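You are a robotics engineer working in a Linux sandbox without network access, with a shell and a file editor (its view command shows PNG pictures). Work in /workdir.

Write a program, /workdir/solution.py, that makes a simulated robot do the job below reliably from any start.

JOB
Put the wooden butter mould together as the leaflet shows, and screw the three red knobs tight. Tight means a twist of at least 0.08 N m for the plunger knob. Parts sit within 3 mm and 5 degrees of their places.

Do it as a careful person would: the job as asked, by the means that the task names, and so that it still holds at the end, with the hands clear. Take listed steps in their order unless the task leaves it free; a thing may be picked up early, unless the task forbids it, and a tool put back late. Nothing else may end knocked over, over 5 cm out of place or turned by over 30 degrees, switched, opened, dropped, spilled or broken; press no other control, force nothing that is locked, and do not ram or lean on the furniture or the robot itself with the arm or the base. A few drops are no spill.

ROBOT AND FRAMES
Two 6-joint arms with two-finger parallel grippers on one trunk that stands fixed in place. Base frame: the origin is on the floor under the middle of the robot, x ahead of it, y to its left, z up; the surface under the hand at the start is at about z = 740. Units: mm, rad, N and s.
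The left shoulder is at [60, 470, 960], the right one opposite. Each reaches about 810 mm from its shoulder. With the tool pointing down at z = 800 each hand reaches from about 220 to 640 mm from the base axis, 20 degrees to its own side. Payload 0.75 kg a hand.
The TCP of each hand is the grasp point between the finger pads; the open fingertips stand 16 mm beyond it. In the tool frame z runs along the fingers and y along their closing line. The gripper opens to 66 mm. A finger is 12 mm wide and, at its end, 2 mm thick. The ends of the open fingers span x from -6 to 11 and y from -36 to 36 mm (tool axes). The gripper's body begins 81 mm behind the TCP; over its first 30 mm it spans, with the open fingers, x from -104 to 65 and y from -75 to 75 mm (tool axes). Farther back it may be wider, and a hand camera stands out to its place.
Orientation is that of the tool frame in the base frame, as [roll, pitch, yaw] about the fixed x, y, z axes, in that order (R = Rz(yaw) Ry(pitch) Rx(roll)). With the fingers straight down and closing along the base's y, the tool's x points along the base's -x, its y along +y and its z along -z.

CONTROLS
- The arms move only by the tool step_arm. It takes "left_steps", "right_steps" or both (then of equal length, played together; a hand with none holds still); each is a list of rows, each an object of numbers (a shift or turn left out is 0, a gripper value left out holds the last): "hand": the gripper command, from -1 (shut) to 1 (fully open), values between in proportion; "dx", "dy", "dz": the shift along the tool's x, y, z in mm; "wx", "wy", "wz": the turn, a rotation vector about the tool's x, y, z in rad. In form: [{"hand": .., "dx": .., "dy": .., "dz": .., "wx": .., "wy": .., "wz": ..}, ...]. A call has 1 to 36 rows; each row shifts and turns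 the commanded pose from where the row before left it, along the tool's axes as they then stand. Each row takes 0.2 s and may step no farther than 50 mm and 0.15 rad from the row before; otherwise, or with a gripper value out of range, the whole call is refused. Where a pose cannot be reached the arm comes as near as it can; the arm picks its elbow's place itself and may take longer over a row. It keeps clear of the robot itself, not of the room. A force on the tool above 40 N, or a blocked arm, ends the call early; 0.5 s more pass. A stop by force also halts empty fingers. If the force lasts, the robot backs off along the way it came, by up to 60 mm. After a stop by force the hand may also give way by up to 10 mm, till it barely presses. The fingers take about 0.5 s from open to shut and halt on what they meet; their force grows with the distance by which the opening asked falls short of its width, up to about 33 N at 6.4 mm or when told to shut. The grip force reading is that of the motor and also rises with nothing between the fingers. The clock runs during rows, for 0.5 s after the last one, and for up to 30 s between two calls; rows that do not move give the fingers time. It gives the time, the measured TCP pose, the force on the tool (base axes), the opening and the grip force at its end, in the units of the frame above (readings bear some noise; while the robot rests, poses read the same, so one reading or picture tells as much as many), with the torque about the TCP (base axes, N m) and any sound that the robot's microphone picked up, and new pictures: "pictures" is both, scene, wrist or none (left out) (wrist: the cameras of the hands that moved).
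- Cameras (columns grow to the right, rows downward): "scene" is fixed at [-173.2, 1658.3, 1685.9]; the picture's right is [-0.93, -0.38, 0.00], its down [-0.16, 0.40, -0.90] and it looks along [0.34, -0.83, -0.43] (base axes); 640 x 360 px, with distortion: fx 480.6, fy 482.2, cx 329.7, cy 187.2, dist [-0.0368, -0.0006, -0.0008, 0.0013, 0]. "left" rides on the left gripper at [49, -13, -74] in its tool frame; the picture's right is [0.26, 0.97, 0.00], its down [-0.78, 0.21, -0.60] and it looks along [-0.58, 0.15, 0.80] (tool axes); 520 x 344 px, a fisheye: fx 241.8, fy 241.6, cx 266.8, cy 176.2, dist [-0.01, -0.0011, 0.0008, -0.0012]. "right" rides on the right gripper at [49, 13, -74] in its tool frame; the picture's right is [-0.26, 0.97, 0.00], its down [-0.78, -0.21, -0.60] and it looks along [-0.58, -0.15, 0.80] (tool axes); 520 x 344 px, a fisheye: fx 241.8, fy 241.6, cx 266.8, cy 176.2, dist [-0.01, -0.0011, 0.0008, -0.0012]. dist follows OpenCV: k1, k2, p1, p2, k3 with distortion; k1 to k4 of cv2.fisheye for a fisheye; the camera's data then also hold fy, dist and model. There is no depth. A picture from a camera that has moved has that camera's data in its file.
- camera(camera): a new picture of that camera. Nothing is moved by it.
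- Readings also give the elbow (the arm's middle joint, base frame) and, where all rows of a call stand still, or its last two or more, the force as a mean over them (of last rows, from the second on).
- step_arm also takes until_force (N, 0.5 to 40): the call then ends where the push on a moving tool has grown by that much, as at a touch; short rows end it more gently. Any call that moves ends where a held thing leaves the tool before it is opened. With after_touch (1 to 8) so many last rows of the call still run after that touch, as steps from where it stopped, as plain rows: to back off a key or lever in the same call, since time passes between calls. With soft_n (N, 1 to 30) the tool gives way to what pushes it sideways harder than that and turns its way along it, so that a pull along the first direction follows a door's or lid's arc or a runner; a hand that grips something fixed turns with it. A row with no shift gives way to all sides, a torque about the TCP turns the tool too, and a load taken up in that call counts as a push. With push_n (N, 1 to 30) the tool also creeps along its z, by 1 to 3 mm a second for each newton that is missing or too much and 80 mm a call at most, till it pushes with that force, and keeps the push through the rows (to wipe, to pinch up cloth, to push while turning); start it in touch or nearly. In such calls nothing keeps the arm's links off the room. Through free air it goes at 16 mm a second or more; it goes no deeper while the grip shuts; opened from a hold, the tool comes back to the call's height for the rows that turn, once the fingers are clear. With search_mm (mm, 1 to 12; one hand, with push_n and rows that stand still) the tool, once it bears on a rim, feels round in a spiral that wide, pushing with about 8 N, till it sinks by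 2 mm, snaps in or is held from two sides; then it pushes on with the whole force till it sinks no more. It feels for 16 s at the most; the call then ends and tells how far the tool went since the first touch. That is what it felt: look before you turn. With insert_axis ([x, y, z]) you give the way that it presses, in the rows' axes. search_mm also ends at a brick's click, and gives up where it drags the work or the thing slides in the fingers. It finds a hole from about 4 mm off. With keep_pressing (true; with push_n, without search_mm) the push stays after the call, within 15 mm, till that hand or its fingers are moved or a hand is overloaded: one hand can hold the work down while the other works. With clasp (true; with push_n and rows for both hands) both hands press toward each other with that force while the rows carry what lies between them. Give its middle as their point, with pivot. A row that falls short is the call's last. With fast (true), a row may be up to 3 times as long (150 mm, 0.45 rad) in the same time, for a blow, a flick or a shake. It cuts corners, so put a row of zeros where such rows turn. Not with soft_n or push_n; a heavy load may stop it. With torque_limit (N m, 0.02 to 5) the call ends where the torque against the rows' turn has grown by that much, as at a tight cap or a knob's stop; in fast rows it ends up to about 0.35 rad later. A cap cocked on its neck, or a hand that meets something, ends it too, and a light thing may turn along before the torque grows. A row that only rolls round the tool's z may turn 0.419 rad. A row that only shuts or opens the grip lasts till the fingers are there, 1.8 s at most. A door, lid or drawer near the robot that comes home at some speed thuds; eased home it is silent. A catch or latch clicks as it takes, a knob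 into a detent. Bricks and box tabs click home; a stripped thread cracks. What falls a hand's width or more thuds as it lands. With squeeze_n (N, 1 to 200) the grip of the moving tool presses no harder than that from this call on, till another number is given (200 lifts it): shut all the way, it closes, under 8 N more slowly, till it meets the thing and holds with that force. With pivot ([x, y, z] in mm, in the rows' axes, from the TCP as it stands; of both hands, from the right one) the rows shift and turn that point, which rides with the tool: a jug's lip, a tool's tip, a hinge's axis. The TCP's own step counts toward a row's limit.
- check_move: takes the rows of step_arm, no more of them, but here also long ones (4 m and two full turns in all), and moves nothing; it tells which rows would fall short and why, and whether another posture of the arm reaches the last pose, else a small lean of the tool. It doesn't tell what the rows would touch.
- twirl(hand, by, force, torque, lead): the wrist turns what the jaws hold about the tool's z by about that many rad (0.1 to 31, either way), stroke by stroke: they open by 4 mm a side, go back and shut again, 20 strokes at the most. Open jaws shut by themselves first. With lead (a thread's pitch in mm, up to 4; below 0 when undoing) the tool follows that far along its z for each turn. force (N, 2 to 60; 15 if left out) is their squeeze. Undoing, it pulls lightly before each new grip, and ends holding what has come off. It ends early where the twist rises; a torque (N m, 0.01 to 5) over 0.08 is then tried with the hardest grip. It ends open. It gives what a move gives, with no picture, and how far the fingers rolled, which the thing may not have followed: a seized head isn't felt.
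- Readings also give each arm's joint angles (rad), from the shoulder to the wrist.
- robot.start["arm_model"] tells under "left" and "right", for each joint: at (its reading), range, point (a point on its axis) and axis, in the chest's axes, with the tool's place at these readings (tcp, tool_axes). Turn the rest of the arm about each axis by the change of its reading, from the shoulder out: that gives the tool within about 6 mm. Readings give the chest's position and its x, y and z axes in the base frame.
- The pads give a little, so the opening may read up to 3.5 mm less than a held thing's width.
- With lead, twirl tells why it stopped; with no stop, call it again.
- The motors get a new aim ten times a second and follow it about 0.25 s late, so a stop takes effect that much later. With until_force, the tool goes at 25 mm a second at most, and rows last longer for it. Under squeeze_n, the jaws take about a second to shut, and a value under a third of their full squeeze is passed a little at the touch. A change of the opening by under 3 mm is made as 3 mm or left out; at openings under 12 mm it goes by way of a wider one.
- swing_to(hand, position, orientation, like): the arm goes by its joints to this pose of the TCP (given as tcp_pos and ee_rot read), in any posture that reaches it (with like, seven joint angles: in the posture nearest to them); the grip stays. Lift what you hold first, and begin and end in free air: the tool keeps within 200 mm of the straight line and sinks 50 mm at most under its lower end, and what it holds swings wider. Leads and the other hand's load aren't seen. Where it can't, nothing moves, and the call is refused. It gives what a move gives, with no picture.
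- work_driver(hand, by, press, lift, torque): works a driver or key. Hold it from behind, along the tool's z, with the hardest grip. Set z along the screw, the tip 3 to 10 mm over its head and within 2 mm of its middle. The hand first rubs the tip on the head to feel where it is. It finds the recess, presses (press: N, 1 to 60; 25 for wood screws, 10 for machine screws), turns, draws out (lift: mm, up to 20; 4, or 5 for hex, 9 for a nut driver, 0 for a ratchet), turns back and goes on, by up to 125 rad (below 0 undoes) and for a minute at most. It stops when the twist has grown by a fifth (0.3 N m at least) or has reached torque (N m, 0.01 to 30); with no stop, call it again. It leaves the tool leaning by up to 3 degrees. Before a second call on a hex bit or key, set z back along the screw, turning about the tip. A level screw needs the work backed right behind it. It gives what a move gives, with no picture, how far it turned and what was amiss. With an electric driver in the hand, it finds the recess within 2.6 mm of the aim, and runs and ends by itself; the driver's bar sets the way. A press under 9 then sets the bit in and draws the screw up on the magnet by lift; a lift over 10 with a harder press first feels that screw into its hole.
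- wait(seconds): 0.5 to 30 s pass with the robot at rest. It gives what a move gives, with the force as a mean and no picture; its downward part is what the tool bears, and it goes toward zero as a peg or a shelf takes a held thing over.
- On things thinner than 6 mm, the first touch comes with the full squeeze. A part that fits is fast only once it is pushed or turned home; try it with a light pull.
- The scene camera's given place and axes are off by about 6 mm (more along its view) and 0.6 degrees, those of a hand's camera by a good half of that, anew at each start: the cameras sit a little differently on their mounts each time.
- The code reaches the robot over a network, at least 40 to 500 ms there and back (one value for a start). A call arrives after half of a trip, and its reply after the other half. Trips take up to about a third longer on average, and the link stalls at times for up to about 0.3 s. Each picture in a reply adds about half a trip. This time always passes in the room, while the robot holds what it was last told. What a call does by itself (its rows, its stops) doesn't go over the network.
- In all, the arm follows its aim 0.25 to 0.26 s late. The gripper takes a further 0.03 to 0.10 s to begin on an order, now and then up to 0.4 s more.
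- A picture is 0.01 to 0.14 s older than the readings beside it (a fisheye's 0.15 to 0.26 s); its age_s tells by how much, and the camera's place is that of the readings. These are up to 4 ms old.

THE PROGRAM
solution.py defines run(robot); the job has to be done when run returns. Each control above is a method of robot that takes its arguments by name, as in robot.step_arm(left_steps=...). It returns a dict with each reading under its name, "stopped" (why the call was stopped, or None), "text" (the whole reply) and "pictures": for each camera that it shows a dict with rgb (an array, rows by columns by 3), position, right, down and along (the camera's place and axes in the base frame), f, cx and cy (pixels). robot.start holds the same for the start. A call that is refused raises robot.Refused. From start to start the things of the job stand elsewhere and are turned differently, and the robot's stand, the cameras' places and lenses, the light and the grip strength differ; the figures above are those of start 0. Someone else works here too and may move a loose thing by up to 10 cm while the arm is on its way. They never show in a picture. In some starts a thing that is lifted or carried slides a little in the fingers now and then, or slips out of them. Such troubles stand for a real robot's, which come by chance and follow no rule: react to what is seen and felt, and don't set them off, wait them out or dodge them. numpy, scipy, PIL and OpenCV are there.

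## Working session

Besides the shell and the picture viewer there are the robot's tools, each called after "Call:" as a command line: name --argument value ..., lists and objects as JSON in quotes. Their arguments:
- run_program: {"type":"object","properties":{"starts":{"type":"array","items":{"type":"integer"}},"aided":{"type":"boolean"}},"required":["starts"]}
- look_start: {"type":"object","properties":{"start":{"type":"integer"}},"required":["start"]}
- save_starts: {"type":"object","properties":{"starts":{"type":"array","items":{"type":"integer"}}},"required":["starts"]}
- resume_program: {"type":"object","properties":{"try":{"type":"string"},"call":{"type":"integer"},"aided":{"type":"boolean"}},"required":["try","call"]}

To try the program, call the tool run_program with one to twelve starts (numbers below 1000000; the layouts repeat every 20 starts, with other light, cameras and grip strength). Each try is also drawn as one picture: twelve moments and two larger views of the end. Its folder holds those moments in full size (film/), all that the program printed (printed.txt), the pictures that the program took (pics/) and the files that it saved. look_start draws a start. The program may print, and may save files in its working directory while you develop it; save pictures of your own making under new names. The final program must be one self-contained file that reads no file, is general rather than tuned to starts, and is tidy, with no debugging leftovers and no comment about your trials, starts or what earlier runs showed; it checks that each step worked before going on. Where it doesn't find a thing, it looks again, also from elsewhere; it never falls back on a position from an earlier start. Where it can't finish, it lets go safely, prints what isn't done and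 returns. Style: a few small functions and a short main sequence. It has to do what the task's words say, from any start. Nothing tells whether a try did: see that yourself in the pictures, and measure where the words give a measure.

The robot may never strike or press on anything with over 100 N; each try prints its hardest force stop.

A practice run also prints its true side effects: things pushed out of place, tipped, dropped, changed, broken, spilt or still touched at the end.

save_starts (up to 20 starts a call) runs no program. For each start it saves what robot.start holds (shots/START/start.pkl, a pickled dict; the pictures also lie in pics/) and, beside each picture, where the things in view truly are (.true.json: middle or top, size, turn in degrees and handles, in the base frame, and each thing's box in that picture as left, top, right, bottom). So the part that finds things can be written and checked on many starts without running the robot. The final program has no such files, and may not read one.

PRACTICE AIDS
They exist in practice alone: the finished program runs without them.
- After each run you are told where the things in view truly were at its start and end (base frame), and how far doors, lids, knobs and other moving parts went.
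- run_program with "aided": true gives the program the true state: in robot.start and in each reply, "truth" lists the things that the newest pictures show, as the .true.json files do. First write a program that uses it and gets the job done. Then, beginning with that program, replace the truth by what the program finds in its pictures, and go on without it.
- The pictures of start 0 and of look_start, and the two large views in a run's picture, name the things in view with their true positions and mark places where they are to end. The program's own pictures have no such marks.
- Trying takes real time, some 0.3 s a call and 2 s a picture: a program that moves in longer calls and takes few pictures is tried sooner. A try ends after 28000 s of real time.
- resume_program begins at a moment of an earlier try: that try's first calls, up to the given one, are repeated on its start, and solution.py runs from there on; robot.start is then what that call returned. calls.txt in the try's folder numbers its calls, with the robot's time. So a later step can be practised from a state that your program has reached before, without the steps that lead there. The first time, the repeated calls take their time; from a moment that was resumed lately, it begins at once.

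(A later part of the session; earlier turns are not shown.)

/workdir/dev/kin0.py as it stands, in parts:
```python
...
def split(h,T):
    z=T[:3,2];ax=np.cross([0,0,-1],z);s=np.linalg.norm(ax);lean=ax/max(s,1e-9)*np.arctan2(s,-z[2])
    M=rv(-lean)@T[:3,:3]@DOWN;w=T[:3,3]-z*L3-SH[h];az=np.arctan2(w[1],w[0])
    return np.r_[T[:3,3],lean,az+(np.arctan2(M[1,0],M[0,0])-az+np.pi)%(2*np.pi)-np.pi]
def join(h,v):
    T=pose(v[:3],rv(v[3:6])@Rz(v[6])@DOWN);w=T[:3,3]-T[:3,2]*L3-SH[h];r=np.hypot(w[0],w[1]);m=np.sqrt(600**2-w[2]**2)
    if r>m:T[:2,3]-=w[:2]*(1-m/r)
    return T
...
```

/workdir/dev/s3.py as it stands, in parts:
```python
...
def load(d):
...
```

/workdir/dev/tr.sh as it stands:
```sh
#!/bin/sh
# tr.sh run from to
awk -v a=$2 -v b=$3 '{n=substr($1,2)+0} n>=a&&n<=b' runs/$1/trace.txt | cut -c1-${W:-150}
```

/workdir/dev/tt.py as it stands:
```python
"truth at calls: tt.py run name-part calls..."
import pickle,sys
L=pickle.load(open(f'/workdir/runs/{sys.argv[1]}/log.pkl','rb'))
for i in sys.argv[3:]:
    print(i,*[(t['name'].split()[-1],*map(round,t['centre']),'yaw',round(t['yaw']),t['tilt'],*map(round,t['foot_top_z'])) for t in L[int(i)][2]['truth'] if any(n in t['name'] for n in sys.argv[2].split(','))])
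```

```bash
cd /workdir; cat > dev/q4.py <<'E'
"rolls and twists: q4.py run from to"
import pickle,sys,numpy as np
np.set_printoptions(precision=1,suppress=True,linewidth=220)
L=pickle.load(open(f'/workdir/runs/{sys.argv[1]}/log.pkl','rb'))
z=[]
for i in range(int(sys.argv[2]),int(sys.argv[3])+1):
    n,k,r=L[i]
    if n!='step_arm': continue
    h='left' if 'left_steps' in k else 'right'
    rows=k.get(h+'_steps',[])
    if rows==[{'dz':0.0}] and not k.get('pictures'):
        z.append(r[h+'_ft_torque'][2]); continue
    if z: print(' mean',round(np.mean(z),3),end=''); z=[]
    d=f"{len(rows)}x"+''.join(f'{a}{b:.2f}' for a,b in rows[0].items()) if rows and len(rows[0])<3 else 'mv'
    T=[(*np.round(t['centre']).astype(int).tolist(),round(t['yaw'])) for t in r.get('truth',[]) if 'knob' in t['name'] and t['centre'][2]>840] if k.get('pictures') else ''
    print('\n',i,h[0],d,*r[h+'_tcp_pos'],'F',*np.round(r[h+'_ft_force']).astype(int),r[h+'_ft_torque'][2],r[h+'_opening'],r[h+'_joint angles'][-1],'STOP' if r['stopped'] else '',*T,end='')
print()
E
python3 dev/q4.py 027_start15 1110 1140; echo; python3 dev/q4.py 027_start15 1287 1335; dev/tr.sh 027_start15 1110 1133 | grep ' l '
```

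```text
 1110 l 1xdz0.00 283.7 51.4 905.2 F 0 -1 2 0.01 43.1 0.051  (282, 49, 862, -29) (279, -75, 855, -51)
 1111 l mv 282.9 50.9 898.7 F 2 -1 3 0.0 43.1 0.051 
 1112 l mv 282.9 50.6 891.9 F 0 -1 3 0.01 43.1 0.051 
 1113 l mv 282.7 50.5 884.1 F 2 -2 3 0.02 43.1 0.051 
 1114 l mv 283.3 50.0 879.1 F 2 0 3 -0.02 43.1 0.051 
 1115 l mv 283.2 50.0 875.3 F 1 0 3 0.0 43.1 0.051 
 1116 l mv 283.0 50.0 874.0 F 0 -1 4 0.04 43.1 0.051 
 1117 l mv 283.0 50.1 872.0 F 1 -1 3 0.0 43.1 0.051 
 1118 l mv 283.0 50.4 869.5 F 0 -1 3 0.01 43.1 0.051 
 1119 l mv 282.9 49.9 867.7 F 1 -1 3 0.03 43.1 0.051 
 1120 l mv 283.0 50.1 865.3 F 2 -1 4 0.02 43.1 0.051 
 1121 l 10xwz-0.28 282.3 51.0 861.9 F -2 3 1 -0.01 43.1 2.834 
 1122 l 2xhand-1.00 282.3 51.2 861.4 F -1 0 2 -0.01 29.1 2.845 
 1123 l 19xwz0.30 282.3 51.2 861.2 F -2 3 0 0.07 28.2 -2.833 
 1124 l 2xhand0.30 282.3 51.2 861.2 F 0 0 1 0.03 43.1 -2.845 
 1125 l 19xwz-0.30 281.8 52.2 860.5 F -2 1 0 -0.03 43.1 2.834 
 1126 l 2xhand-1.00 281.8 52.2 860.5 F -2 6 0 0.01 29.4 2.843 
 1127 l 19xwz0.30 281.8 51.7 860.5 F -1 2 1 0.07 28.8 -2.838 
 1128 l 2xhand0.30 281.8 51.7 860.5 F -1 1 1 0.0 42.8 -2.845 
 1129 l 10xwz-0.28 281.9 51.7 860.5 F -2 5 1 -0.04 42.8 -0.012 
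 1130 l 1xwz0.05 281.7 52.0 860.5 F -4 5 1 0.04 42.8 -0.045  mean 0.053
 1137 l 2xhand-1.00 281.7 52.0 860.5 F 0 2 1 0.03 27.3 -0.049 
 1138 l 1xwz0.02 281.7 52.0 860.5 F -2 5 1 0.04 27.3 -0.065 


 1287 l 1xdz0.00 281.8 52.2 905.3 F 0 -2 4 -0.01 43.1 0.056  (281, 49, 860, 24) (278, -74, 855, -50)
 1288 l mv 282.2 51.4 899.4 F 0 0 3 -0.02 43.1 0.056 
 1289 l mv 282.2 51.3 891.9 F 1 -1 2 -0.01 43.1 0.058 
 1290 l mv 282.0 51.3 885.2 F 0 -1 3 -0.04 43.1 0.058 
 1291 l mv 281.1 51.9 878.1 F 1 -1 3 -0.04 43.1 0.061 
 1292 l mv 281.1 50.4 874.3 F 1 -2 4 0.0 43.1 0.061 
 1293 l mv 281.1 50.4 874.2 F 1 0 2 -0.01 43.1 0.061 
 1294 l mv 281.1 50.9 873.1 F -1 2 3 0.01 43.1 0.061 
 1295 l mv 281.1 51.0 873.1 F -1 0 2 0.01 43.1 0.061 
 1296 l mv 282.0 51.4 870.5 F -3 2 2 0.01 43.1 0.059 
 1297 l mv 282.2 51.3 869.9 F -1 2 2 0.01 43.1 0.059 
 1298 l mv 282.1 50.8 868.1 F 0 1 2 -0.06 43.1 0.059 
 1299 l mv 282.6 50.0 866.3 F 0 1 3 -0.01 43.1 0.059 
 1300 l 10xwz-0.28 282.5 49.8 864.2 F 0 1 2 -0.03 43.1 2.838 
 1301 l 2xhand-1.00 282.0 50.2 863.6 F -2 4 2 0.02 29.1 2.852 
 1302 l 20xwz0.29 281.8 49.9 863.6 F -2 4 0 0.05 29.1 -2.84 
 1303 l 2xhand0.30 281.8 50.0 863.6 F 0 1 2 0.01 43.1 -2.847 
 1304 l 19xwz-0.30 281.8 50.0 863.6 F -1 2 2 0.02 43.1 2.836 
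 1305 l 2xhand-1.00 281.9 50.0 863.6 F 0 0 2 0.01 30.4 2.841 
 1306 l 19xwz0.30 281.2 50.1 863.3 F -2 5 0 0.03 29.4 -2.833 
 1307 l 2xhand0.30 281.2 50.1 863.3 F 1 2 2 0.04 43.4 -2.845 
 1308 l 19xwz-0.30 281.0 50.4 863.6 F -4 8 -1 -0.03 43.4 2.834 
 1309 l 2xhand-1.00 281.1 50.4 863.8 F -3 4 1 0.03 31.0 2.847 
 1310 l 19xwz0.30 281.0 50.1 863.6 F -1 0 1 0.04 31.0 -2.84 
 1311 l 2xhand0.30 281.1 50.1 863.6 F 0 -1 2 0.03 43.1 -2.847 
 1312 l 19xwz-0.30 281.2 49.9 863.3 F -1 3 0 0.02 43.1 2.836 
 1313 l 2xhand-1.00 281.3 49.9 863.3 F -1 0 1 0.0 31.0 2.847 
 1314 l 19xwz0.30 281.5 49.6 863.2 F -3 4 0 0.02 31.0 -2.836 
 1315 l 2xhand0.30 281.5 49.6 863.1 F 0 1 2 0.04 43.1 -2.848 
 1316 l 19xwz-0.30 281.5 49.5 863.2 F -1 2 0 0.0 43.1 2.838 
 1317 l 2xhand-1.00 281.5 49.5 863.1 F 1 0 2 0.01 29.4 2.85 
 1318 l 20xwz0.29 281.4 49.2 863.1 F 1 -1 0 0.02 30.1 2.171 STOP
 1319 l 2xhand0.30 281.4 49.2 863.1 F 1 -1 1 0.02 43.1 2.173 
 1320 l 8xwz0.27 281.1 49.7 862.8 F -1 1 0 -0.01 43.1 0.01 
 1321 l mv 281.8 48.6 862.8 F 1 -2 1 0.03 43.1 0.037 
 1322 l mv 283.2 47.9 862.8 F 1 -3 2 0.01 43.1 0.049 
 1323 l mv 283.9 48.1 862.8 F -2 2 0 0.01 43.1 0.051 
 1324 l mv 283.9 48.1 862.8 F 1 -3 0 0.01 43.1 0.052 
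 1325 l mv 283.3 49.5 861.4 F 3 -4 1 0.03 43.1 0.054 
 1326 l 1xwz0.05 283.1 49.8 861.4 F -2 4 0 0.0 43.1 0.014  mean 0.057
 1333 l 2xhand-1.00 283.1 49.9 861.4 F -1 2 0 0.0 28.8 0.009 
 1334 l 1xwz0.02 282.9 49.8 861.4 F -1 2 0 0.07 28.8 -0.002 
[1111 t1492]        l [-0.59  0.28 32.97  0.6   0.12 -0.33] Fz 2.9 lead [ -3.  -5.   7.  -0. -11.  -1.]
[1112 t1493]        l [-0.45  0.13 25.84  0.6   0.11 -0.32] Fz 3.3 lead [ -2.  -5.   5.  -0. -10.   0.]
[1113 t1494]        l [-0.57  0.5  17.49  0.75  0.19 -0.32] Fz 2.7 lead [ -2.  -6.   3.  -0. -10.   1.]
[1114 t1495]        l [-0.15 -0.21 12.82  0.7   0.17 -0.31] Fz 3.1 lead [ -1.  -5.   5.  -0. -12.   1.]
[1115 t1495]        l [-0.21 -0.02  8.29  0.75  0.19 -0.31] Fz 2.9 lead [ -1.  -7.   4.  -0. -10.   2.]
[1116 t1496]        l [-0.11 -0.19  7.53  0.7   0.16 -0.31] Fz 3.5 lead [ -1.  -5.   5.  -0. -12.   2.]
[1117 t1497]        l [-0.12 -0.14  5.46  0.65  0.14 -0.31] Fz 3.3 lead [ -1.  -4.   4.  -0. -10.   2.]
[1118 t1498]        l [-0.07 -0.2   2.72  0.65  0.14 -0.31] Fz 2.7 lead [-1. -6.  3. -0. -9.  2.]
[1119 t1499]        l [-0.03 -0.25  1.69  0.6   0.11 -0.31] Fz 2.8 lead [ -1.  -4.   4.  -0. -10.   2.]
[1120 t1500]        l [-0.33  0.35 -1.32  0.75  0.19 -0.3 ] Fz 4.1 lead [ -0.  -6.   3.  -0. -10.   2.]
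```

```bash
cd /workdir; python3 dev/q4.py 027_start40 1750 1945 | cut -c1-150; echo; python3 dev/q4.py 027_start40 2120 2300 | cut -c1-150
```

```text
 1750 r mv 313.3 -40.2 890.2 F 2 2 4 0.01 42.8 -0.024 
 1751 r mv 312.4 -42.2 887.4 F 1 3 4 0.03 42.8 -0.024 
 1752 r mv 312.0 -42.8 881.2 F 1 3 3 0.0 42.8 -0.024 
 1753 r mv 311.9 -43.3 875.6 F 3 4 3 0.01 42.8 -0.024 
 1754 r mv 312.1 -43.0 871.9 F 0 1 3 -0.02 42.8 -0.026 
 1755 r mv 312.5 -42.2 870.4 F 3 3 3 -0.02 42.8 -0.026 
 1756 r mv 312.0 -42.7 868.6 F -1 -3 2 -0.03 42.8 -0.026 
 1757 r mv 312.0 -43.0 867.2 F 1 1 3 -0.03 42.8 -0.026 
 1758 r mv 312.1 -43.0 867.2 F 2 2 3 -0.02 42.8 -0.026 
 1759 r mv 312.2 -42.9 864.5 F 2 3 3 0.0 42.8 -0.026 
 1760 r mv 311.9 -43.5 860.4 F 0 -1 4 0.0 42.8 -0.026 
 1761 r 10xwz-0.28 312.0 -42.0 860.1 F 1 3 3 0.02 42.8 -2.84 
 1762 r 2xhand-1.00 312.4 -42.3 859.6 F 4 6 5 -0.02 28.9 -2.845 
 1763 r 19xwz0.30 311.4 -42.6 858.8 F -3 -3 1 0.0 28.9 2.84 
 1764 r 2xhand0.30 311.4 -42.6 858.8 F -2 -2 0 0.01 42.8 2.841 
 1765 r 19xwz-0.30 311.5 -44.1 857.7 F -1 -2 1 0.03 42.8 -2.84 
 1766 r 2xhand-1.00 311.4 -44.1 857.7 F -3 -5 2 -0.02 28.9 -2.845 
 1767 r 19xwz0.30 311.2 -43.9 857.5 F -1 -1 1 0.04 28.9 2.838 
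 1768 r 2xhand0.30 311.1 -44.1 857.5 F -4 -6 0 0.02 42.8 2.843 
 1769 r 19xwz-0.30 311.7 -44.5 857.5 F -4 -6 0 0.0 42.8 -2.84 
 1770 r 2xhand-1.00 311.7 -44.0 857.6 F -5 -8 0 -0.01 29.6 -2.845 
 1771 r 19xwz0.30 311.8 -43.7 857.6 F -2 -4 0 0.03 28.9 2.833 
 1772 r 2xhand0.30 311.8 -43.7 857.6 F -1 -3 1 0.01 42.8 2.841 
 1773 r 19xwz-0.30 311.4 -43.5 857.5 F 1 3 2 0.0 42.8 -2.831 
 1774 r 2xhand-1.00 311.3 -43.7 857.5 F -4 -6 0 -0.02 29.9 -2.843 
 1775 r 19xwz0.30 311.5 -43.2 857.6 F 3 2 2 0.03 28.9 2.836 
 1776 r 2xhand0.30 311.5 -43.2 857.5 F -2 -1 1 0.03 42.8 2.848 
 1777 r 19xwz-0.30 311.4 -43.2 857.5 F -1 -2 1 -0.02 42.8 -2.838 
 1778 r 2xhand-1.00 311.5 -43.3 857.5 F 1 1 -1 0.01 29.9 -2.843 
 1779 r 19xwz0.30 311.6 -43.2 857.2 F -1 -2 1 0.01 29.2 2.836 
 1780 r 2xhand0.30 311.6 -43.2 857.2 F -3 -4 1 0.02 43.2 2.845 
 1781 r 19xwz-0.30 311.6 -43.6 857.1 F 2 0 4 0.0 43.2 -2.836 
 1782 r 2xhand-1.00 311.6 -43.6 857.1 F -4 -5 -1 -0.01 30.9 -2.845 
 1783 r 19xwz0.30 311.5 -44.2 857.5 F -4 -6 -1 0.03 30.9 2.831 
 1784 r 2xhand0.30 311.4 -44.2 857.4 F -2 -2 0 0.04 42.8 2.834 
 1785 r 19xwz-0.30 311.0 -43.8 857.4 F -1 0 1 0.01 42.8 -2.829 
 1786 r 2xhand-1.00 311.3 -43.9 857.4 F 0 1 3 0.04 30.9 -2.84 
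 1787 r 19xwz0.30 314.0 -46.1 857.2 F 2 0 1 -0.04 28.9 -0.995 STOP
 1788 r 2xhand0.30 312.5 -45.4 857.2 F -1 -2 -1 0.02 42.5 -1.011 
 1789 r 4xwz0.25 312.3 -45.3 857.2 F 0 -2 0 0.03 42.5 -0.012 
 1790 r 1xwz0.05 312.3 -45.3 857.2 F 1 2 -1 0.02 42.5 0.044  mean 0.067
 1797 r 2xhand-1.00 311.9 -44.9 857.3 F 0 1 0 -0.02 30.3 0.051 
 1798 r 1xwz0.02 311.9 -44.9 857.3 F -2 -2 0 0.03 30.3 0.065  mean 0.023
 1805 r 1xwz0.02 311.9 -44.9 857.3 F -1 -2 0 0.02 30.3 0.087  mean 0.02
 1812 r 1xwz0.02 311.5 -44.7 857.3 F -2 -2 1 0.06 29.6 0.101  mean 0.028
 1819 r 1xwz0.02 311.5 -44.7 857.3 F -3 -5 0 0.05 29.6 0.127  mean 0.042
 1826 r 1xwz0.02 311.5 -44.6 857.3 F -3 -6 0 0.0 29.6 0.141  mean 0.032
 1833 r 1xwz0.02 311.5 -44.6 857.3 F -2 -2 0 0.02 29.6 0.164  mean 0.04
 1840 r 1xwz0.02 311.2 -44.5 857.2 F -3 -5 0 0.06 29.6 0.183  mean 0.052
 1847 r 1xwz0.02 310.9 -44.3 857.3 F 1 3 1 0.08 29.2 0.201  mean 0.052
 1854 r 1xwz0.02 310.6 -44.2 857.4 F 1 3 0 0.08 29.2 0.22  mean 0.062
 1861 r 1xwz0.02 310.1 -43.5 857.2 F 0 2 1 0.09 29.2 0.248  mean 0.042
 1868 r 1xwz0.02 310.0 -43.4 857.2 F -1 -1 -1 0.06 29.2 0.255  mean 0.063
 1875 r 1xwz0.02 309.7 -43.2 857.2 F -3 -2 1 0.12 29.2 0.276  mean 0.075
 1882 r 1xwz0.02 309.0 -44.1 857.6 F -1 -2 0 0.09 28.9 0.3  mean 0.055
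 1889 r 1xwz0.02 309.4 -43.3 857.5 F 0 2 0 0.11 28.9 0.319  mean 0.072
 1896 r 1xwz0.02 309.3 -43.2 857.4 F 0 2 0 0.09 28.9 0.344  mean 0.067
 1903 r 1xwz0.02 309.4 -43.3 857.5 F -1 -1 1 0.15 28.9 0.354  mean 0.125
 1910 r 1xwz0.02 309.5 -43.3 857.5 F -1 -1 -1 0.15 28.9 0.372  mean 0.162
 1917 r 1xwz0.02 309.7 -43.5 857.4 F -1 -1 1 0.15 28.6 0.398  mean 0.145
 1924 r 1xwz0.02 309.8 -43.5 857.5 F -1 0 0 0.22 28.6 0.412  mean 0.19
 1931 r 1xwz0.02 309.9 -43.5 857.5 F 0 0 0 0.22 28.6 0.428  mean 0.203
 1938 r 2xhand0.30 311.3 -44.4 857.3 F -2 -2 0 0.02 42.8 0.449 
 1939 r mv 309.7 -41.9 906.6 F -2 -1 -5 -0.03 42.8 0.433 
 1940 r 1xdz0.00 310.1 -41.3 908.9 F 0 3 -3 -0.02 42.8 0.433  (337, 20, 855, 77) (283, -91, 855, 87) (310, -36, 855, 100)
 1941 r 2xhand0.30 310.1 -41.3 909.0 F 1 2 -3 0.01 42.8 0.433 
 1943 r mv 309.4 -43.2 918.1 F -1 -1 -5 -0.01 42.8 -0.03 
 1945 r mv 309.6 -43.7 904.1 F 1 2 2 0.0 42.8 -0.031 


 2120 r mv 312.5 -43.8 917.9 F 1 2 -4 -0.08 42.8 -0.026 
 2122 r mv 310.2 -43.0 902.5 F 2 2 3 0.01 42.8 -0.033 
 2123 r 1xdz0.00 310.1 -42.6 902.0 F 2 3 4 0.07 42.8 -0.033  (337, 20, 855, 77) (283, -92, 855, 87) (309, -36, 855, 102)
 2124 r mv 310.7 -42.3 895.8 F 2 2 4 0.02 42.8 -0.033 
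 2125 r mv 310.6 -43.0 889.6 F 1 3 3 0.0 42.8 -0.033 
 2126 r mv 310.9 -43.7 881.6 F 2 3 3 -0.01 42.8 -0.035 
 2127 r mv 311.1 -43.8 874.9 F 2 2 4 0.02 42.8 -0.035 
 2128 r mv 310.9 -44.0 870.2 F -1 -2 2 0.04 42.8 -0.035 
 2129 r mv 311.7 -42.4 868.7 F 0 -1 2 0.02 42.8 -0.035 
 2130 r mv 312.3 -40.9 868.5 F 1 2 3 0.0 42.8 -0.035 
 2131 r mv 312.0 -41.4 867.6 F -2 -3 2 0.01 42.8 -0.035 
 2132 r mv 311.5 -42.1 866.7 F -1 -2 1 0.01 42.8 -0.035 
 2133 r mv 311.4 -42.4 865.5 F 2 3 2 0.0 42.8 -0.035 
 2134 r mv 311.5 -42.3 863.9 F 2 3 2 -0.02 42.8 -0.035 
 2135 r 10xwz-0.28 311.8 -42.7 861.3 F 1 2 2 0.03 42.8 -2.848 
 2136 r 2xhand-1.00 312.0 -42.6 861.3 F 3 2 2 0.03 30.6 -2.854 
 2137 r 20xwz0.29 312.2 -42.9 861.1 F -2 -3 -1 -0.13 30.3 -2.745 STOP
 2138 r 2xhand0.30 312.2 -42.9 861.1 F 1 1 0 -0.04 43.2 -2.766 
 2139 r 10xwz0.28 312.3 -42.7 860.8 F 2 4 1 0.02 43.2 -0.017 
 2140 r mv 312.3 -42.6 860.8 F 1 0 1 0.06 43.2 -0.01 
 2141 r mv 312.8 -41.1 860.8 F -2 -3 0 -0.01 43.2 -0.014 
 2142 r mv 313.3 -39.6 860.9 F 0 -2 0 -0.02 43.2 -0.031 
 2143 r mv 312.4 -39.2 860.7 F 1 2 1 -0.01 43.2 -0.035 
 2144 r mv 312.4 -39.2 860.8 F 3 5 2 0.01 43.2 -0.035 
 2145 r mv 313.6 -39.1 860.8 F 1 4 1 0.01 43.2 -0.04 
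 2146 r mv 313.5 -39.3 860.7 F 3 2 1 -0.03 43.2 -0.04 
 2147 r mv 313.1 -40.4 859.8 F 3 5 1 0.0 43.2 -0.04 
 2148 r mv 312.4 -41.2 858.8 F 3 5 1 -0.01 43.2 -0.04 
 2149 r 1xwz0.05 311.8 -42.3 858.8 F -2 -2 0 0.01 43.2 -0.002  mean 0.017
 2156 r 2xhand-1.00 312.0 -42.3 858.7 F 4 6 2 0.02 30.6 0.002 
 2157 r 1xwz0.02 312.0 -42.5 858.7 F -2 -3 1 -0.02 30.6 0.026  mean -0.002
 2164 r 1xwz0.02 312.2 -42.4 858.7 F 2 4 2 0.07 30.6 0.038  mean 0.063
 2171 r 1xwz0.02 312.4 -42.3 858.8 F 1 0 4 0.03 30.6 0.063  mean 0.007
 2178 r 1xwz0.02 312.1 -42.1 858.8 F -2 -3 0 0.06 30.6 0.086  mean -0.002
 2185 r 1xwz0.02 312.6 -42.1 858.8 F 3 3 2 0.11 30.6 0.103  mean 0.05
 2192 r 1xwz0.02 312.0 -42.8 858.9 F -2 -3 0 0.12 30.6 0.127  mean 0.037
 2199 r 1xwz0.02 312.0 -42.7 858.9 F 0 -1 0 0.15 30.6 0.136  mean 0.128
 2206 r 1xwz0.02 312.0 -42.7 858.9 F 0 -1 1 0.16 30.6 0.155  mean 0.142
 2213 r 1xwz0.02 312.1 -42.6 858.9 F 2 3 1 0.1 30.3 0.176  mean 0.122
 2220 r 1xwz0.02 312.3 -42.4 858.8 F 4 6 2 0.04 30.3 0.199  mean 0.062
 2227 r 1xwz0.02 312.6 -42.3 858.7 F 5 7 3 0.06 30.3 0.22  mean 0.043
 2234 r 1xwz0.02 312.8 -42.3 858.6 F 1 2 1 0.04 29.9 0.248  mean 0.023
 2241 r 1xwz0.02 312.7 -42.2 858.6 F 1 -1 1 0.04 29.9 0.258  mean 0.068
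 2248 r 1xwz0.02 311.6 -43.2 858.7 F -1 -1 1 0.09 29.6 0.286  mean 0.035
 2255 r 1xwz0.02 311.3 -42.9 858.7 F 0 0 1 0.04 29.2 0.312  mean 0.033
 2262 r 1xwz0.02 311.2 -42.8 858.8 F 0 0 1 0.03 29.2 0.325  mean 0.067
 2269 r 1xwz0.02 311.3 -42.5 858.9 F 0 -1 0 0.1 29.2 0.346  mean 0.063
 2276 r 1xwz0.02 311.3 -42.5 858.9 F 0 0 1 0.12 29.2 0.367  mean 0.072
 2283 r 1xwz0.02 311.3 -42.5 858.9 F 2 3 1 0.14 29.2 0.377  mean 0.1
 2290 r 1xwz0.02 311.4 -42.4 858.8 F 3 3 0 0.12 28.9 0.394  mean 0.133
 2297 r 2xhand0.30 311.5 -42.3 858.8 F 1 3 1 0.05 42.8 0.408 
 2298 r mv 312.0 -42.0 909.2 F -2 -2 -4 -0.01 42.8 0.377 
 2299 r 1xdz0.00 311.9 -42.1 909.3 F -1 -2 -6 0.0 42.8 0.377  (337, 20, 855, 77) (283, -92, 855, 87) (309, -36, 855, 102)
```

```bash
cd /workdir; cat > dev/q5.py <<'E'
import pickle,sys,numpy as np
np.set_printoptions(precision=3,suppress=True,linewidth=220)
A=[]
for run in sys.argv[1:]:
    L=pickle.load(open(f'/workdir/runs/{run}/log.pkl','rb'))
    B=[];fr=[]
    for i,(n,k,r) in enumerate(L):
        if n!='step_arm': continue
        h='left' if 'left_steps' in k else 'right'
        rows=k[h+'_steps']
        if len(rows)==1 and list(rows[0])==['wz'] and i+6<len(L) and L[i+6][1].get(h+'_steps')==[{'dz':0.0}]:
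            s=[L[j][2][h+'_ft_torque'][2] for j in range(i,i+7)]
            (B if rows[0]['wz']<0.03 else fr).append(s)
    B=np.array(B);fr=np.array(fr)
    print(run,'friction',fr.mean(0),'sd',fr.std().round(3),'dt',round(L[i][2]['time']-L[i-1][2]['time'],2))
    for lo,hi in((0.04,0.08),(0.08,0.14),(0.14,1)):
        m=(B.mean(1)>lo)&(B.mean(1)<=hi)
        if m.any(): print('   ',lo,m.sum(),B[m].mean(0))
E
python3 dev/q5.py 027_start{40,41,43,14,15,16,18,19}; python3 dev/q4.py 027_start14 795 948 | cut -c1-150
```

```text
027_start40 friction [0.039 0.033 0.039 0.051 0.063 0.04  0.02 ] sd 0.024 dt 0.9
    0.04 58 [0.067 0.056 0.057 0.054 0.056 0.053 0.052]
    0.08 13 [0.123 0.112 0.112 0.108 0.111 0.097 0.101]
    0.14 9 [0.198 0.196 0.17  0.173 0.167 0.183 0.164]
027_start41 friction [ 0.002 -0.002  0.012  0.012  0.004  0.012  0.004] sd 0.02 dt 1.0
    0.04 19 [0.052 0.05  0.049 0.051 0.05  0.048 0.046]
    0.08 3 [0.15  0.143 0.113 0.13  0.12  0.11  0.107]
    0.14 3 [0.277 0.27  0.27  0.26  0.233 0.257 0.273]
027_start43 friction [0.    0.017 0.023 0.003 0.02  0.01  0.027] sd 0.024 dt 0.8
    0.04 9 [0.072 0.07  0.064 0.068 0.071 0.053 0.054]
    0.08 8 [0.125 0.119 0.119 0.099 0.106 0.094 0.105]
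    0.14 8 [0.19  0.181 0.186 0.165 0.169 0.161 0.17 ]
027_start14 friction [0.017 0.014 0.017 0.024 0.02  0.026 0.019] sd 0.021 dt 0.8
    0.04 30 [0.06  0.048 0.057 0.053 0.053 0.046 0.053]
    0.08 10 [0.123 0.113 0.108 0.1   0.09  0.084 0.09 ]
    0.14 6 [0.232 0.215 0.22  0.202 0.208 0.212 0.203]
027_start15 friction [0.013 0.04  0.013 0.025 0.033 0.035 0.035] sd 0.031 dt 0.9
    0.04 21 [0.06  0.059 0.056 0.057 0.058 0.061 0.048]
    0.08 2 [0.155 0.135 0.095 0.085 0.095 0.115 0.12 ]
    0.14 4 [0.23  0.212 0.228 0.208 0.207 0.21  0.207]
027_start16 friction [0.022 0.01  0.037 0.022 0.018 0.022 0.017] sd 0.024 dt 0.8
    0.04 17 [0.063 0.056 0.053 0.046 0.054 0.051 0.053]
    0.08 2 [0.13  0.105 0.125 0.11  0.115 0.08  0.12 ]
    0.14 3 [0.297 0.263 0.307 0.277 0.28  0.283 0.263]
027_start18 friction [0.022 0.025 0.003 0.035 0.007 0.043 0.035] sd 0.028 dt 0.8
    0.04 12 [0.064 0.052 0.051 0.046 0.047 0.04  0.048]
    0.08 3 [0.103 0.1   0.093 0.093 0.067 0.07  0.087]
    0.14 5 [0.19  0.204 0.186 0.17  0.166 0.144 0.162]
027_start19 friction [ 0.008  0.002  0.01   0.     0.008 -0.002  0.026] sd 0.024 dt 0.8
    0.04 18 [0.066 0.057 0.053 0.059 0.051 0.052 0.057]
    0.08 4 [0.115 0.098 0.093 0.092 0.085 0.102 0.092]
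    0.14 3 [0.257 0.24  0.233 0.227 0.233 0.223 0.237]

 795 r 1xwz0.27 274.1 -9.0 858.2 F 0 0 2 -0.03 42.9 -0.01 
 796 r 1xwz0.05 274.4 -8.9 858.2 F 2 3 0 0.02 42.9 0.04  mean -0.003
 803 r 2xhand-1.00 274.3 -8.8 858.2 F -2 -3 0 0.0 30.4 0.042 
 804 r 1xwz0.02 274.2 -8.9 858.2 F -2 -4 0 0.07 30.4 0.054  mean 0.057
 811 r 1xwz0.02 274.0 -9.1 858.2 F -2 -4 1 0.07 30.4 0.079  mean 0.047
 818 r 1xwz0.02 274.3 -8.8 858.2 F 2 4 0 -0.04 30.4 0.105  mean -0.003
 825 r 1xwz0.02 274.2 -8.7 858.2 F -1 0 0 0.02 30.4 0.119  mean 0.04
 832 r 1xwz0.02 274.1 -8.7 858.2 F 0 0 1 0.11 30.4 0.141  mean 0.058
 839 r 1xwz0.02 274.0 -8.6 858.2 F 0 0 0 0.09 30.4 0.152  mean 0.09
 846 r 1xwz0.02 273.6 -8.5 858.2 F 0 -1 0 0.05 29.6 0.176  mean 0.022
 853 r 1xwz0.02 273.7 -8.1 858.2 F 2 4 1 0.02 29.6 0.202  mean -0.015
 860 r 1xwz0.02 273.5 -9.3 858.3 F 1 1 1 0.0 29.6 0.223  mean -0.002
 867 r 1xwz0.02 273.3 -8.7 858.3 F -2 -4 0 0.04 29.6 0.237  mean 0.057
 874 r 1xwz0.02 273.5 -8.0 858.2 F 2 7 3 0.1 29.6 0.26  mean 0.035
 881 r 1xwz0.02 272.8 -8.4 858.1 F 1 3 2 0.03 29.6 0.278  mean 0.043
 888 r 1xwz0.02 272.6 -8.4 858.1 F -1 -1 -1 0.13 29.6 0.298  mean 0.063
 895 r 1xwz0.02 272.7 -8.4 857.7 F 4 8 6 0.04 29.6 0.321  mean 0.055
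 902 r 1xwz0.02 272.4 -8.6 857.7 F -2 -4 0 0.14 29.2 0.335  mean 0.127
 909 r 1xwz0.02 272.4 -8.3 857.7 F 1 3 1 0.13 29.2 0.356  mean 0.085
 916 r 1xwz0.02 272.4 -7.8 857.8 F 1 4 0 0.05 29.2 0.375  mean 0.058
 923 r 1xwz0.02 272.2 -8.8 857.6 F -1 0 0 0.06 29.2 0.394  mean 0.08
 930 r 1xwz0.02 272.2 -8.7 857.6 F 0 -1 1 0.12 28.9 0.412  mean 0.085
 937 r 1xwz0.02 272.3 -8.7 857.6 F -1 -1 0 0.14 28.9 0.433  mean 0.107
 944 r 2xhand0.30 272.6 -8.9 857.6 F 0 0 0 -0.01 42.9 0.442 
 945 r mv 273.4 -5.4 908.0 F -1 -1 -4 0.01 42.9 0.429 
 946 r 1xdz0.00 273.4 -5.5 908.3 F -1 0 -5 0.0 42.9 0.429  (273, -8, 855, 109)
 947 r 2xhand0.30 273.4 -5.5 908.3 F 0 0 -4 -0.01 42.9 0.429 
```

```bash
cd /workdir; cat > dev/q6.py <<'E'
import pickle,sys,numpy as np
from scipy.spatial.transform import Rotation as R
np.set_printoptions(precision=1,suppress=True,linewidth=220)
for run in sys.argv[1:]:
    L=pickle.load(open(f'/workdir/runs/{run}/log.pkl','rb'))
    last=None
    for i,(n,k,r) in enumerate(L):
        if n!='step_arm': continue
        h='left' if 'left_steps' in k else 'right'
        rows=k[h+'_steps']
        if k.get('torque_limit')==0.1: last=r
        if len(rows)==1 and list(rows[0])==['wz'] and abs(rows[0]['wz']-0.05)<1e-6 and last['stopped']:
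            g=L[i+7][2]; j=i+8; op=[];tq=[];fs=[]
            while list(L[j][1][h+'_steps'][0])==['wz']:
                op.append(L[j][2][h+'_opening']); tq.append(np.mean([L[m][2][h+'_ft_torque'][2] for m in range(j,j+7)])); fs.append(np.std([L[m][2][h+'_ft_force'][:2] for m in range(j,j+7)],0).max()); j+=7
            Rt=R.from_euler('xyz',g[h+'_ee_rot']).as_matrix()
            print(run[-2:],i,h[0],'off',Rt.T@(np.array(g[h+'_tcp_pos'])-last[h+'_tcp_pos']),'walk',Rt.T@(np.array(L[j-1][2][h+'_tcp_pos'])-g[h+'_tcp_pos']),'z',g[h+'_tcp_pos'][2],'n',len(op),'op',last[h+'_opening'],op[0],op[-1],'grip',g[h+'_grasp_force'],'tq',round(tq[-1],2),'chatter',round(np.mean(fs),1))
E
python3 dev/q6.py 027_start{40,41,43,14,15,16,18,19} | sort -t n -k2 | cut -c1-160
```

```text
18 1239 l off [0.4 0.5 0.1] walk [ 0.1  0.5 -0. ] z 859.7 n 10 op 29.3 29.1 28.9 grip 33.1 tq 0.21 chatter 0.6
18 891 r off [ 0.6 -0.3  0. ] walk [-0.3  0.8  0.1] z 861.2 n 11 op 29.3 29.4 29.1 grip 33.1 tq 0.15 chatter 0.7
19 1035 r off [-2.6 -1.1  4.5] walk [ 0.6 -0.6 -0.2] z 860.9 n 11 op 31.3 29.2 28.9 grip 33.3 tq 0.15 chatter 0.6
43 912 l off [-0.4  2.4  0.2] walk [-0.2  1.6 -0.2] z 860.6 n 14 op 29.0 29.5 29.0 grip 25.7 tq 0.18 chatter 0.5
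14 975 r off [-2.9  1.4  2.3] walk [ 0.5  0.5 -0.8] z 857.4 n 19 op 30.4 30.4 28.9 grip 26.9 tq 0.25 chatter 0.6
40 1790 r off [ 0.2  2.4 -0. ] walk [ 0.   2.4 -0.1] z 857.3 n 20 op 28.9 30.3 28.6 grip 33.0 tq 0.21 chatter 0.6
43 1355 r off [-0.4  0.1  0.2] walk [0.5 1.3 0.5] z 859.0 n 20 op 29.2 30.0 28.8 grip 25.9 tq 0.21 chatter 0.6
40 1212 l off [0.2 0.7 0.6] walk [-0.1  0.2 -0.3] z 860.1 n 20 op 29.9 30.3 28.9 grip 32.6 tq 0.21 chatter 0.6
14 796 r off [-0.   0.4 -0. ] walk [0.8 1.9 0.5] z 858.2 n 20 op 30.0 30.4 28.9 grip 27.2 tq 0.11 chatter 0.7
40 1967 r off [-3.5  0.7  1.3] walk [ 1.5 -0.8  0.2] z 858.4 n 20 op 30.3 30.6 28.9 grip 32.1 tq 0.15 chatter 0.6
40 2149 r off [-0.5  0.4  2.4] walk [ 0.3  0.4 -0.1] z 858.7 n 20 op 30.3 30.6 28.9 grip 33.5 tq 0.13 chatter 0.6
18 1410 r off [0.3 0.1 0. ] walk [0.  1.3 0.3] z 860.7 n 4 op 29.4 29.1 29.1 grip 33.3 tq 0.21 chatter 0.6
41 781 r off [-0.2  0.5  0.8] walk [-0.1 -1.1  0.1] z 859.3 n 4 op 29.5 29.4 29.4 grip 33.3 tq 0.31 chatter 0.8
16 1163 r off [0.3 1.6 0.1] walk [-0.1 -0.7  0. ] z 858.8 n 4 op 29.9 30.6 30.1 grip 28.8 tq 0.31 chatter 0.8
15 1326 l off [-0.2  1.9  1.7] walk [ 0.3 -0.5  0. ] z 861.4 n 4 op 30.1 28.8 28.8 grip 33.3 tq 0.34 chatter 0.5
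15 1475 r off [-0.6  2.3 -0.1] walk [ 0.2  1.2 -0. ] z 858.2 n 5 op 29.1 29.1 29.1 grip 33.5 tq 0.17 chatter 0.5
14 1758 r off [ 1.3 -0.1 -0.7] walk [-0.5  0.1  0.2] z 856.4 n 5 op 29.2 28.9 28.9 grip 27.0 tq 0.18 chatter 0.7
40 1619 r off [ 1.2 -0.  -0.1] walk [-0.8 -0.8  0.4] z 859.3 n 5 op 29.2 29.6 29.6 grip 32.5 tq 0.24 chatter 0.5
15 1014 r off [-2.9  0.5  1.3] walk [ 0.2  0.3 -0. ] z 858.0 n 5 op 29.4 29.8 29.4 grip 32.8 tq 0.15 chatter 0.5
41 1495 r off [ 0.6  0.2 -0.1] walk [ 0.4  0.6 -0. ] z 860.4 n 6 op 29.5 28.9 28.9 grip 33.1 tq 0.28 chatter 0.5
16 1500 r off [-3.9  1.8  0.2] walk [ 0.3 -0.8  0.5] z 858.6 n 6 op 29.9 30.8 30.8 grip 29.3 tq 0.25 chatter 0.5
19 1535 r off [ 0.4  0.5 -0.1] walk [-0.   0.1 -0.1] z 858.7 n 7 op 29.2 30.8 30.8 grip 33.0 tq 0.28 chatter 0.5
19 1218 r off [-3.1  0.7  1.9] walk [ 0.5 -0.2 -0.8] z 859.6 n 7 op 29.4 30.3 30.3 grip 33.2 tq 0.27 chatter 0.5
16 986 l off [-6.3  1.6  0.3] walk [ 0.3 -0.3  0.1] z 862.1 n 7 op 29.9 30.6 30.6 grip 29.4 tq 0.28 chatter 0.5
41 925 r off [-5.2  0.9  0.1] walk [-0.5 -0.4  0.1] z 860.3 n 7 op 31.0 28.9 28.9 grip 32.8 tq 0.2 chatter 0.5
14 1577 r off [1.1 0.4 0.3] walk [-1.   0.3 -1.2] z 856.0 n 7 op 31.2 28.9 28.9 grip 27.7 tq 0.32 chatter 0.6
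43 1151 r off [-3.5 -1.1  4. ] walk [ 0.1 -0.8  0.1] z 857.9 n 9 op 29.5 29.0 28.8 grip 26.1 tq 0.17 chatter 0.6
```

```bash
cd /workdir; cat runs/027_start40/printed.txt | head -20 | cut -c1-300; python3 - <<'E'
import pickle
L=pickle.load(open('/workdir/runs/027_start40/log.pkl','rb'))
print([t for t in L[2299][2]['truth'] if 'knob' in t['name']][:1]); print(L[2137][2]['text'][:400])
E
```

```text
[{'name': 'plunger knob', 'centre': [337.0, 20.0, 855.0], 'size': [32.0, 32.0, 26.0], 'yaw': 77.0, 'tilt': 0, 'foot_top_z': [842.0, 868.0]}]
time: 2724.8
left_tcp_pos: [380.1, 522.2, 1019.3]
left_ee_rot: [3.077, -0.017, 3.124]
left_ft_force: [0.3, 0.3, 0.4]
left_ft_torque: [-0.04, 0.06, -0.01]
left_opening: 42.8
left_grasp_force: 0.1
left_joint angles: [-0.12, -0.099, 0.0, 1.824, -0.068, 1.428, -0.129]
left_elbow: [88.8, 474.0, 1264.0]
right_tcp_pos: [312.2, -42.9, 861.1]
right_ee_rot: [-3.128, 0.056, 0.616]
right_ft_force: [-1.8, -2.8
```

```bash
cd /workdir; python3 dev/q4.py 027_start15 800 960 | grep -E 'wz|dz0' | cut -c1-150; dev/tr.sh 027_start15 800 960 | grep -E ' m (knob|yoke)' | cut -c1-140 | head -30; python3 - <<'E'
import pickle
L=pickle.load(open('/workdir/runs/027_start15/log.pkl','rb'))
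for i in range(795,965):
    if L[i][1].get('pictures'): print(i,[(t['name'].split()[-1],*map(round,t['centre']),t['tilt']) for t in L[i][2]['truth'] if abs(t['centre'][0]-279)<15 and abs(t['centre'][1]+74)<15])
E
```

```text
 803 r 1xdz0.00 279.4 -76.5 883.1 F 0 -1 2 -0.05 30.1 0.038  (277, -79, 877, -46)
 816 r 4xwz-0.23 280.7 -74.7 871.5 F 1 2 0 0.0 30.1 -0.853 
 822 r 1xdz0.00 280.1 -76.0 885.5 F 1 2 3 -0.02 30.1 0.049  (278, -78, 877, -48)
 833 r 4xwz-0.23 280.4 -73.5 874.0 F -2 -3 0 -0.02 30.1 -0.841 
 839 r 1xdz0.00 279.9 -76.3 887.3 F 0 1 3 0.02 30.1 0.047  (278, -78, 879, -48)
 847 r 4xwz-0.23 282.0 -74.8 873.9 F -2 -2 0 0.0 30.1 -0.852 
 853 r 1xdz0.00 280.4 -75.7 888.2 F 1 1 3 0.0 30.1 0.045  (278, -78, 880, -49)
 867 r 4xwz-0.23 282.4 -71.9 874.1 F -2 -2 -1 -0.03 30.1 -0.85 
 873 r 1xdz0.00 281.4 -74.9 887.8 F 2 2 3 -0.04 30.1 0.037  (279, -77, 879, -48)
 888 r 4xwz-0.23 279.6 -75.0 873.7 F 1 0 0 -0.03 30.1 -0.848 
 894 r 1xdz0.00 280.3 -75.2 886.9 F 0 2 3 0.0 30.1 0.045  (278, -77, 879, -49)
 903 r 4xwz-0.23 281.8 -73.3 874.0 F 0 0 2 -0.06 30.1 -0.845 
 909 r 1xdz0.00 280.0 -76.2 887.6 F 1 1 3 -0.02 30.1 0.035  (278, -78, 879, -48)
 922 r 4xwz-0.23 279.8 -71.7 873.9 F -1 0 2 -0.02 30.1 -0.852 
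 928 r 1xdz0.00 279.6 -76.2 888.0 F 0 2 3 0.01 30.1 0.038  (277, -78, 880, -49)
 937 r 4xwz-0.23 279.2 -76.1 873.7 F -1 -1 1 0.03 30.1 -0.86 
 943 r 1xdz0.00 279.6 -75.3 888.2 F 1 1 2 0.01 30.1 0.03  (277, -77, 880, -48)
 956 r 4xwz-0.23 281.1 -74.8 871.7 F -1 -2 0 0.01 30.4 -0.133 STOP
 957 r 10xwz0.30 281.2 -76.2 871.5 F 0 -1 1 0.05 30.4 2.855 
[803 t1085]      m knob True [0.63 0.97 1.53] [ 0.27 -0.15  1.38 -0.08  0.03 -0.02]
[803 t1085]      m yoke True [0.62 0.99 0.34] [ 0.12 -0.22  0.   -0.    0.    0.18]
[822 t1106]      m knob True [0.64 0.97 2.4 ] [ 0.17 -0.11  2.3   0.23  0.31 -0.05]
[822 t1106]      m yoke True [0.64 0.99 0.4 ] [ 0.38 -0.19  0.   -0.   -0.    0.1 ]
[839 t1125]      m knob True [0.64 0.97 0.29] [-0.07 -0.12  0.15  0.24 -0.01 -0.06]
[839 t1125]      m yoke True [0.65 0.99 0.26] [ 0.41  0.02  0.   -0.   -0.    0.08]
[853 t1142]      m knob True [0.61 0.97 0.03] [ 0.01 -0.03  0.02  0.08 -0.   -0.02]
[853 t1142]      m yoke True [0.67 0.99 0.27] [ 0.48 -0.04  0.    0.   -0.    0.08]
[873 t1164]      m knob True [0.6  0.97 0.21] [ 0.09 -0.05  0.1   0.13  0.97  0.03]
[873 t1164]      m yoke True [0.66 0.99 0.29] [ 0.35 -0.09  0.   -0.   -0.    0.15]
[894 t1187]      m knob True [0.61 0.97 0.14] [ 0.2  -0.05 -0.13  0.15  0.32 -0.01]
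[894 t1187]      m yoke True [0.65 0.99 0.23] [ 0.33 -0.02  0.   -0.    0.    0.17]
[909 t1205]      m knob True [0.61 0.97 0.02] [ 0.03  0.02 -0.12 -0.02 -0.09  0.06]
[909 t1205]      m yoke True [0.66 0.99 0.17] [0.11 0.06 0.   0.   0.   0.16]
[928 t1226]      m knob True [0.6  0.97 0.02] [ 0.07  0.03  0.03 -0.07  0.2   0.03]
[928 t1226]      m yoke True [0.64 0.99 0.26] [ 0.24 -0.06  0.    0.   -0.    0.23]
[943 t1244]      m knob True [0.6  0.97 0.01] [-0.03  0.01 -0.04 -0.02 -0.19  0.08]
[943 t1244]      m yoke True [0.66 0.99 0.23] [ 0.19 -0.03  0.    0.   -0.    0.2 ]
803 [('plunger', 278, -75, 808, 0), ('knob', 277, -79, 877, 1)]
822 [('plunger', 279, -75, 808, 0), ('knob', 278, -78, 877, 1)]
839 [('plunger', 278, -75, 808, 0), ('knob', 278, -78, 879, 1)]
853 [('plunger', 278, -75, 808, 0), ('knob', 278, -78, 880, 1)]
873 [('plunger', 279, -76, 808, 0), ('knob', 279, -77, 879, 2)]
894 [('plunger', 279, -75, 808, 0), ('knob', 278, -77, 879, 1)]
909 [('plunger', 279, -75, 808, 0), ('knob', 278, -78, 879, 1)]
928 [('plunger', 279, -75, 808, 0), ('knob', 277, -78, 880, 1)]
943 [('plunger', 279, -75, 808, 0), ('knob', 277, -77, 880, 1)]
961 [('plunger', 279, -74, 808, 0), ('knob', 279, -74, 862, 0)]
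```

```bash
cd /workdir; dev/tr.sh 027_start19 744 795 | grep -v '       l ' | grep -vE ' m (side|divider|end|plunger|base)' | cut -c1-170 | head -40;  python3 dev/q4.py 027_start19 740 752 | cut -c1-150; echo; dev/tr.sh 027_start16 386 392 | cut -c1-150; dev/tr.sh 027_start16 441 446 | cut -c1-150; python3 dev/tt.py 027_start40 knob 0 858
```

```text
[744 t988]   BLOCKED 9.8 in 11 Fz 10.3 [-0.42 -0.44  9.79 -2.32 -1.2   0.4 ]
[750 t993]   look left []
[750 t993]      m yoke True [ 0.69  0.99 27.02] [-0.4  -0.02 -0.33  0.01 -3.29  0.2 ]
[761 t1005]   eased 0.5 in 11 Fz 1.5 [ 0.61  0.82  0.53 -0.68 -0.74  0.37]
[761 t1005] release yoke
[765 t1010]   look left ['yoke']
[765 t1010]      m yoke True [0.71 0.99 0.98] [-0.45 -0.44 -0.02  0.34  0.65 -0.21]
[765 t1010] advance yoke
[765 t1010]   sits yoke True [   0.72    1.06    0.51    0.21   -0.52 -179.83] [ 0.67  0.38  0.51 -0.34 -0.09  0.18]
[765 t1010] advance knob
[765 t1010] take ('knob', 'right', array([ 413.71, -178.69,  740.  ]), 'tilt', 0, 'goal', array([281.68, -18.58, 842.  ]))
[775 t1029]   look right []
[775 t1029]      m knob True [0.67 0.98 1.12] [-0.8   0.13  0.    0.    0.    0.11]
[787 t1039]   eased -0.9 in 12 Fz 1.5 [ 0.11  0.52 -0.85 -0.46  0.47 -0.39]
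[788 t1041]   took 30.8 [ 0.45  0.   -0.85 -0.   -0.66 -0.  ]
[794 t1049]   look right []
[794 t1049]      m knob True [0.64 0.97 5.64] [ 1.17  0.33 -0.91 -0.85  1.77 -0.01]
[794 t1049]      m yoke True [0.7  0.99 2.58] [ 1.03  0.88  0.   -0.    0.    0.21]

 740 l mv 345.2 -26.9 860.1 F 0 0 2 -0.01 43.0 0.831 
 741 l mv 343.9 -26.3 858.4 F -7 13 1 0.01 43.0 0.829 
 742 l mv 344.1 -26.9 855.2 F -1 2 3 0.03 43.0 0.833 
 743 l mv 344.0 -27.3 852.6 F -3 8 6 -0.15 43.0 0.833 
 744 l mv 344.4 -27.6 852.6 F 2 -1 10 -0.16 43.0 0.833 
 745 l mv 344.4 -28.2 887.0 F -2 3 -6 -0.03 43.0 0.845 
 747 l mv 344.5 -24.9 892.9 F -10 16 -3 -0.01 43.0 0.838 
 749 l mv 346.4 -28.6 881.2 F 3 -5 2 0.02 43.0 0.836 
 750 l 1xdz0.00 346.2 -28.6 880.3 F 3 -5 3 -0.01 43.0 0.836 
 751 l mv 343.0 -24.5 870.6 F 7 -11 -1 -0.02 43.0 0.822 
 752 l mv 346.5 -26.0 864.4 F -6 6 -1 0.02 43.0 0.822 

[390 t523]   look right []
[390 t523]      m end True [0.63 0.99 2.88] [-0.8   0.7   0.38 -0.78 -0.27  0.3 ]
[390 t523]      m base False [0.59 0.19 5.57] [ 0.  0.  0.  0. -0.  0.]
[390 t523]      m side True [0.63 0.99 2.44] [-0.96 -1.02  0.   -0.   -0.    0.08]
[390 t523]      m side True [0.69 0.97 1.15] [-0.67 -0.58  0.    0.    0.   -0.  ]
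[390 t523]      m divider True [0.74 0.98 0.68] [-0.86 -0.15  0.   -0.    0.   -0.  ]
[390 t523]      m divider True [0.72 0.98 0.56] [-0.51 -0.43 -0.    0.    0.   -0.23]
[390 t523]      m base False [0.58 0.19 3.55] [ 0.  0.  0.  0. -0. -0.]
[390 t523]      m side True [0.63 0.99 0.66] [ 0.04 -0.16  0.    0.   -0.    0.1 ]
[390 t523]      m side True [0.69 0.97 0.3 ] [-0.24 -0.21  0.   -0.    0.   -0.03]
[390 t523]      m divider True [0.74 0.98 0.28] [-0.62  0.13  0.    0.   -0.   -0.01]
[390 t523]      m divider True [0.72 0.98 0.26] [-0.26 -0.29  0.    0.   -0.   -0.25]
[390 t523]      m base False [0.57 0.19 2.37] [ 0. -0.  0. -0. -0. -0.]
[390 t523]      m side True [0.62 0.99 0.26] [0.37 0.04 0.   0.   0.   0.13]
[390 t523]      m side True [0.69 0.97 0.2 ] [-0.23 -0.2   0.   -0.   -0.   -0.03]
[390 t523]      m divider True [0.74 0.98 0.07] [-0.7   0.16 -0.   -0.   -0.   -0.01]
[390 t523]      m divider True [0.72 0.98 0.08] [-0.37 -0.3   0.   -0.    0.   -0.28]
[390 t523] PRINT Trying again: the mould is not where it was.
[445 t601]   look right []
[445 t601]      m end True [0.63 0.98 1.2 ] [ 0.34 -0.61  0.07  0.57  0.02  0.08]
[445 t601]      m base False [0.69 0.32 5.99] [ 0. -0.  0. -0.  0.  0.]
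[445 t601]      m side True [0.71 0.99 1.85] [ 0.11 -0.18  0.    0.   -0.    0.18]
[445 t601]      m side True [0.69 0.97 0.18] [-0.14 -0.18  0.    0.   -0.    0.12]
[445 t601]      m divider True [0.74 0.95 0.36] [-0.6   0.07  0.    0.    0.    0.07]
[445 t601]      m divider True [0.73 0.98 0.33] [-0.34 -0.27  0.    0.   -0.   -0.25]
[445 t601]      m base False [0.69 0.29 5.14] [ 0.  0.  0. -0.  0. -0.]
[445 t601]      m side True [0.71 0.99 0.61] [ 0.32 -0.01  0.   -0.   -0.    0.14]
[445 t601]      m side True [0.7  0.97 0.18] [-0.22 -0.39  0.    0.    0.    0.05]
[445 t601]      m divider True [0.74 0.95 0.38] [-0.7   0.21  0.   -0.    0.    0.01]
[445 t601]      m divider True [0.73 0.98 0.43] [-0.45 -0.29  0.   -0.    0.   -0.31]
[445 t601]      m base False [0.68 0.31 5.1 ] [0. 0. 0. 0. 0. 0.]
[445 t601]      m side True [0.71 0.99 0.34] [0.46 0.13 0.   0.   0.   0.14]
[445 t601]      m side True [0.69 0.97 0.1 ] [-0.25 -0.34  0.    0.    0.    0.03]
[445 t601]      m divider True [0.74 0.95 0.09] [-0.79  0.19 -0.    0.    0.    0.  ]
[445 t601]      m divider True [0.73 0.98 0.12] [-0.5  -0.35  0.    0.   -0.   -0.35]
[445 t601] PRINT Trying again: the mould is not where it was.
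0 ('knob', 325, -223, 753, 'yaw', 53, 0, 740, 766) ('knob', 404, -339, 753, 'yaw', 37, 0, 740, 766) ('knob', 654, -72, 753, 'yaw', 169, 0, 740, 766)
858 ('knob', 280, -246, 753, 'yaw', 52, 0, 740, 766) ('knob', 404, -339, 753, 'yaw', 37, 0, 740, 766) ('knob', 654, -72, 753, 'yaw', 169, 0, 740, 766)
```

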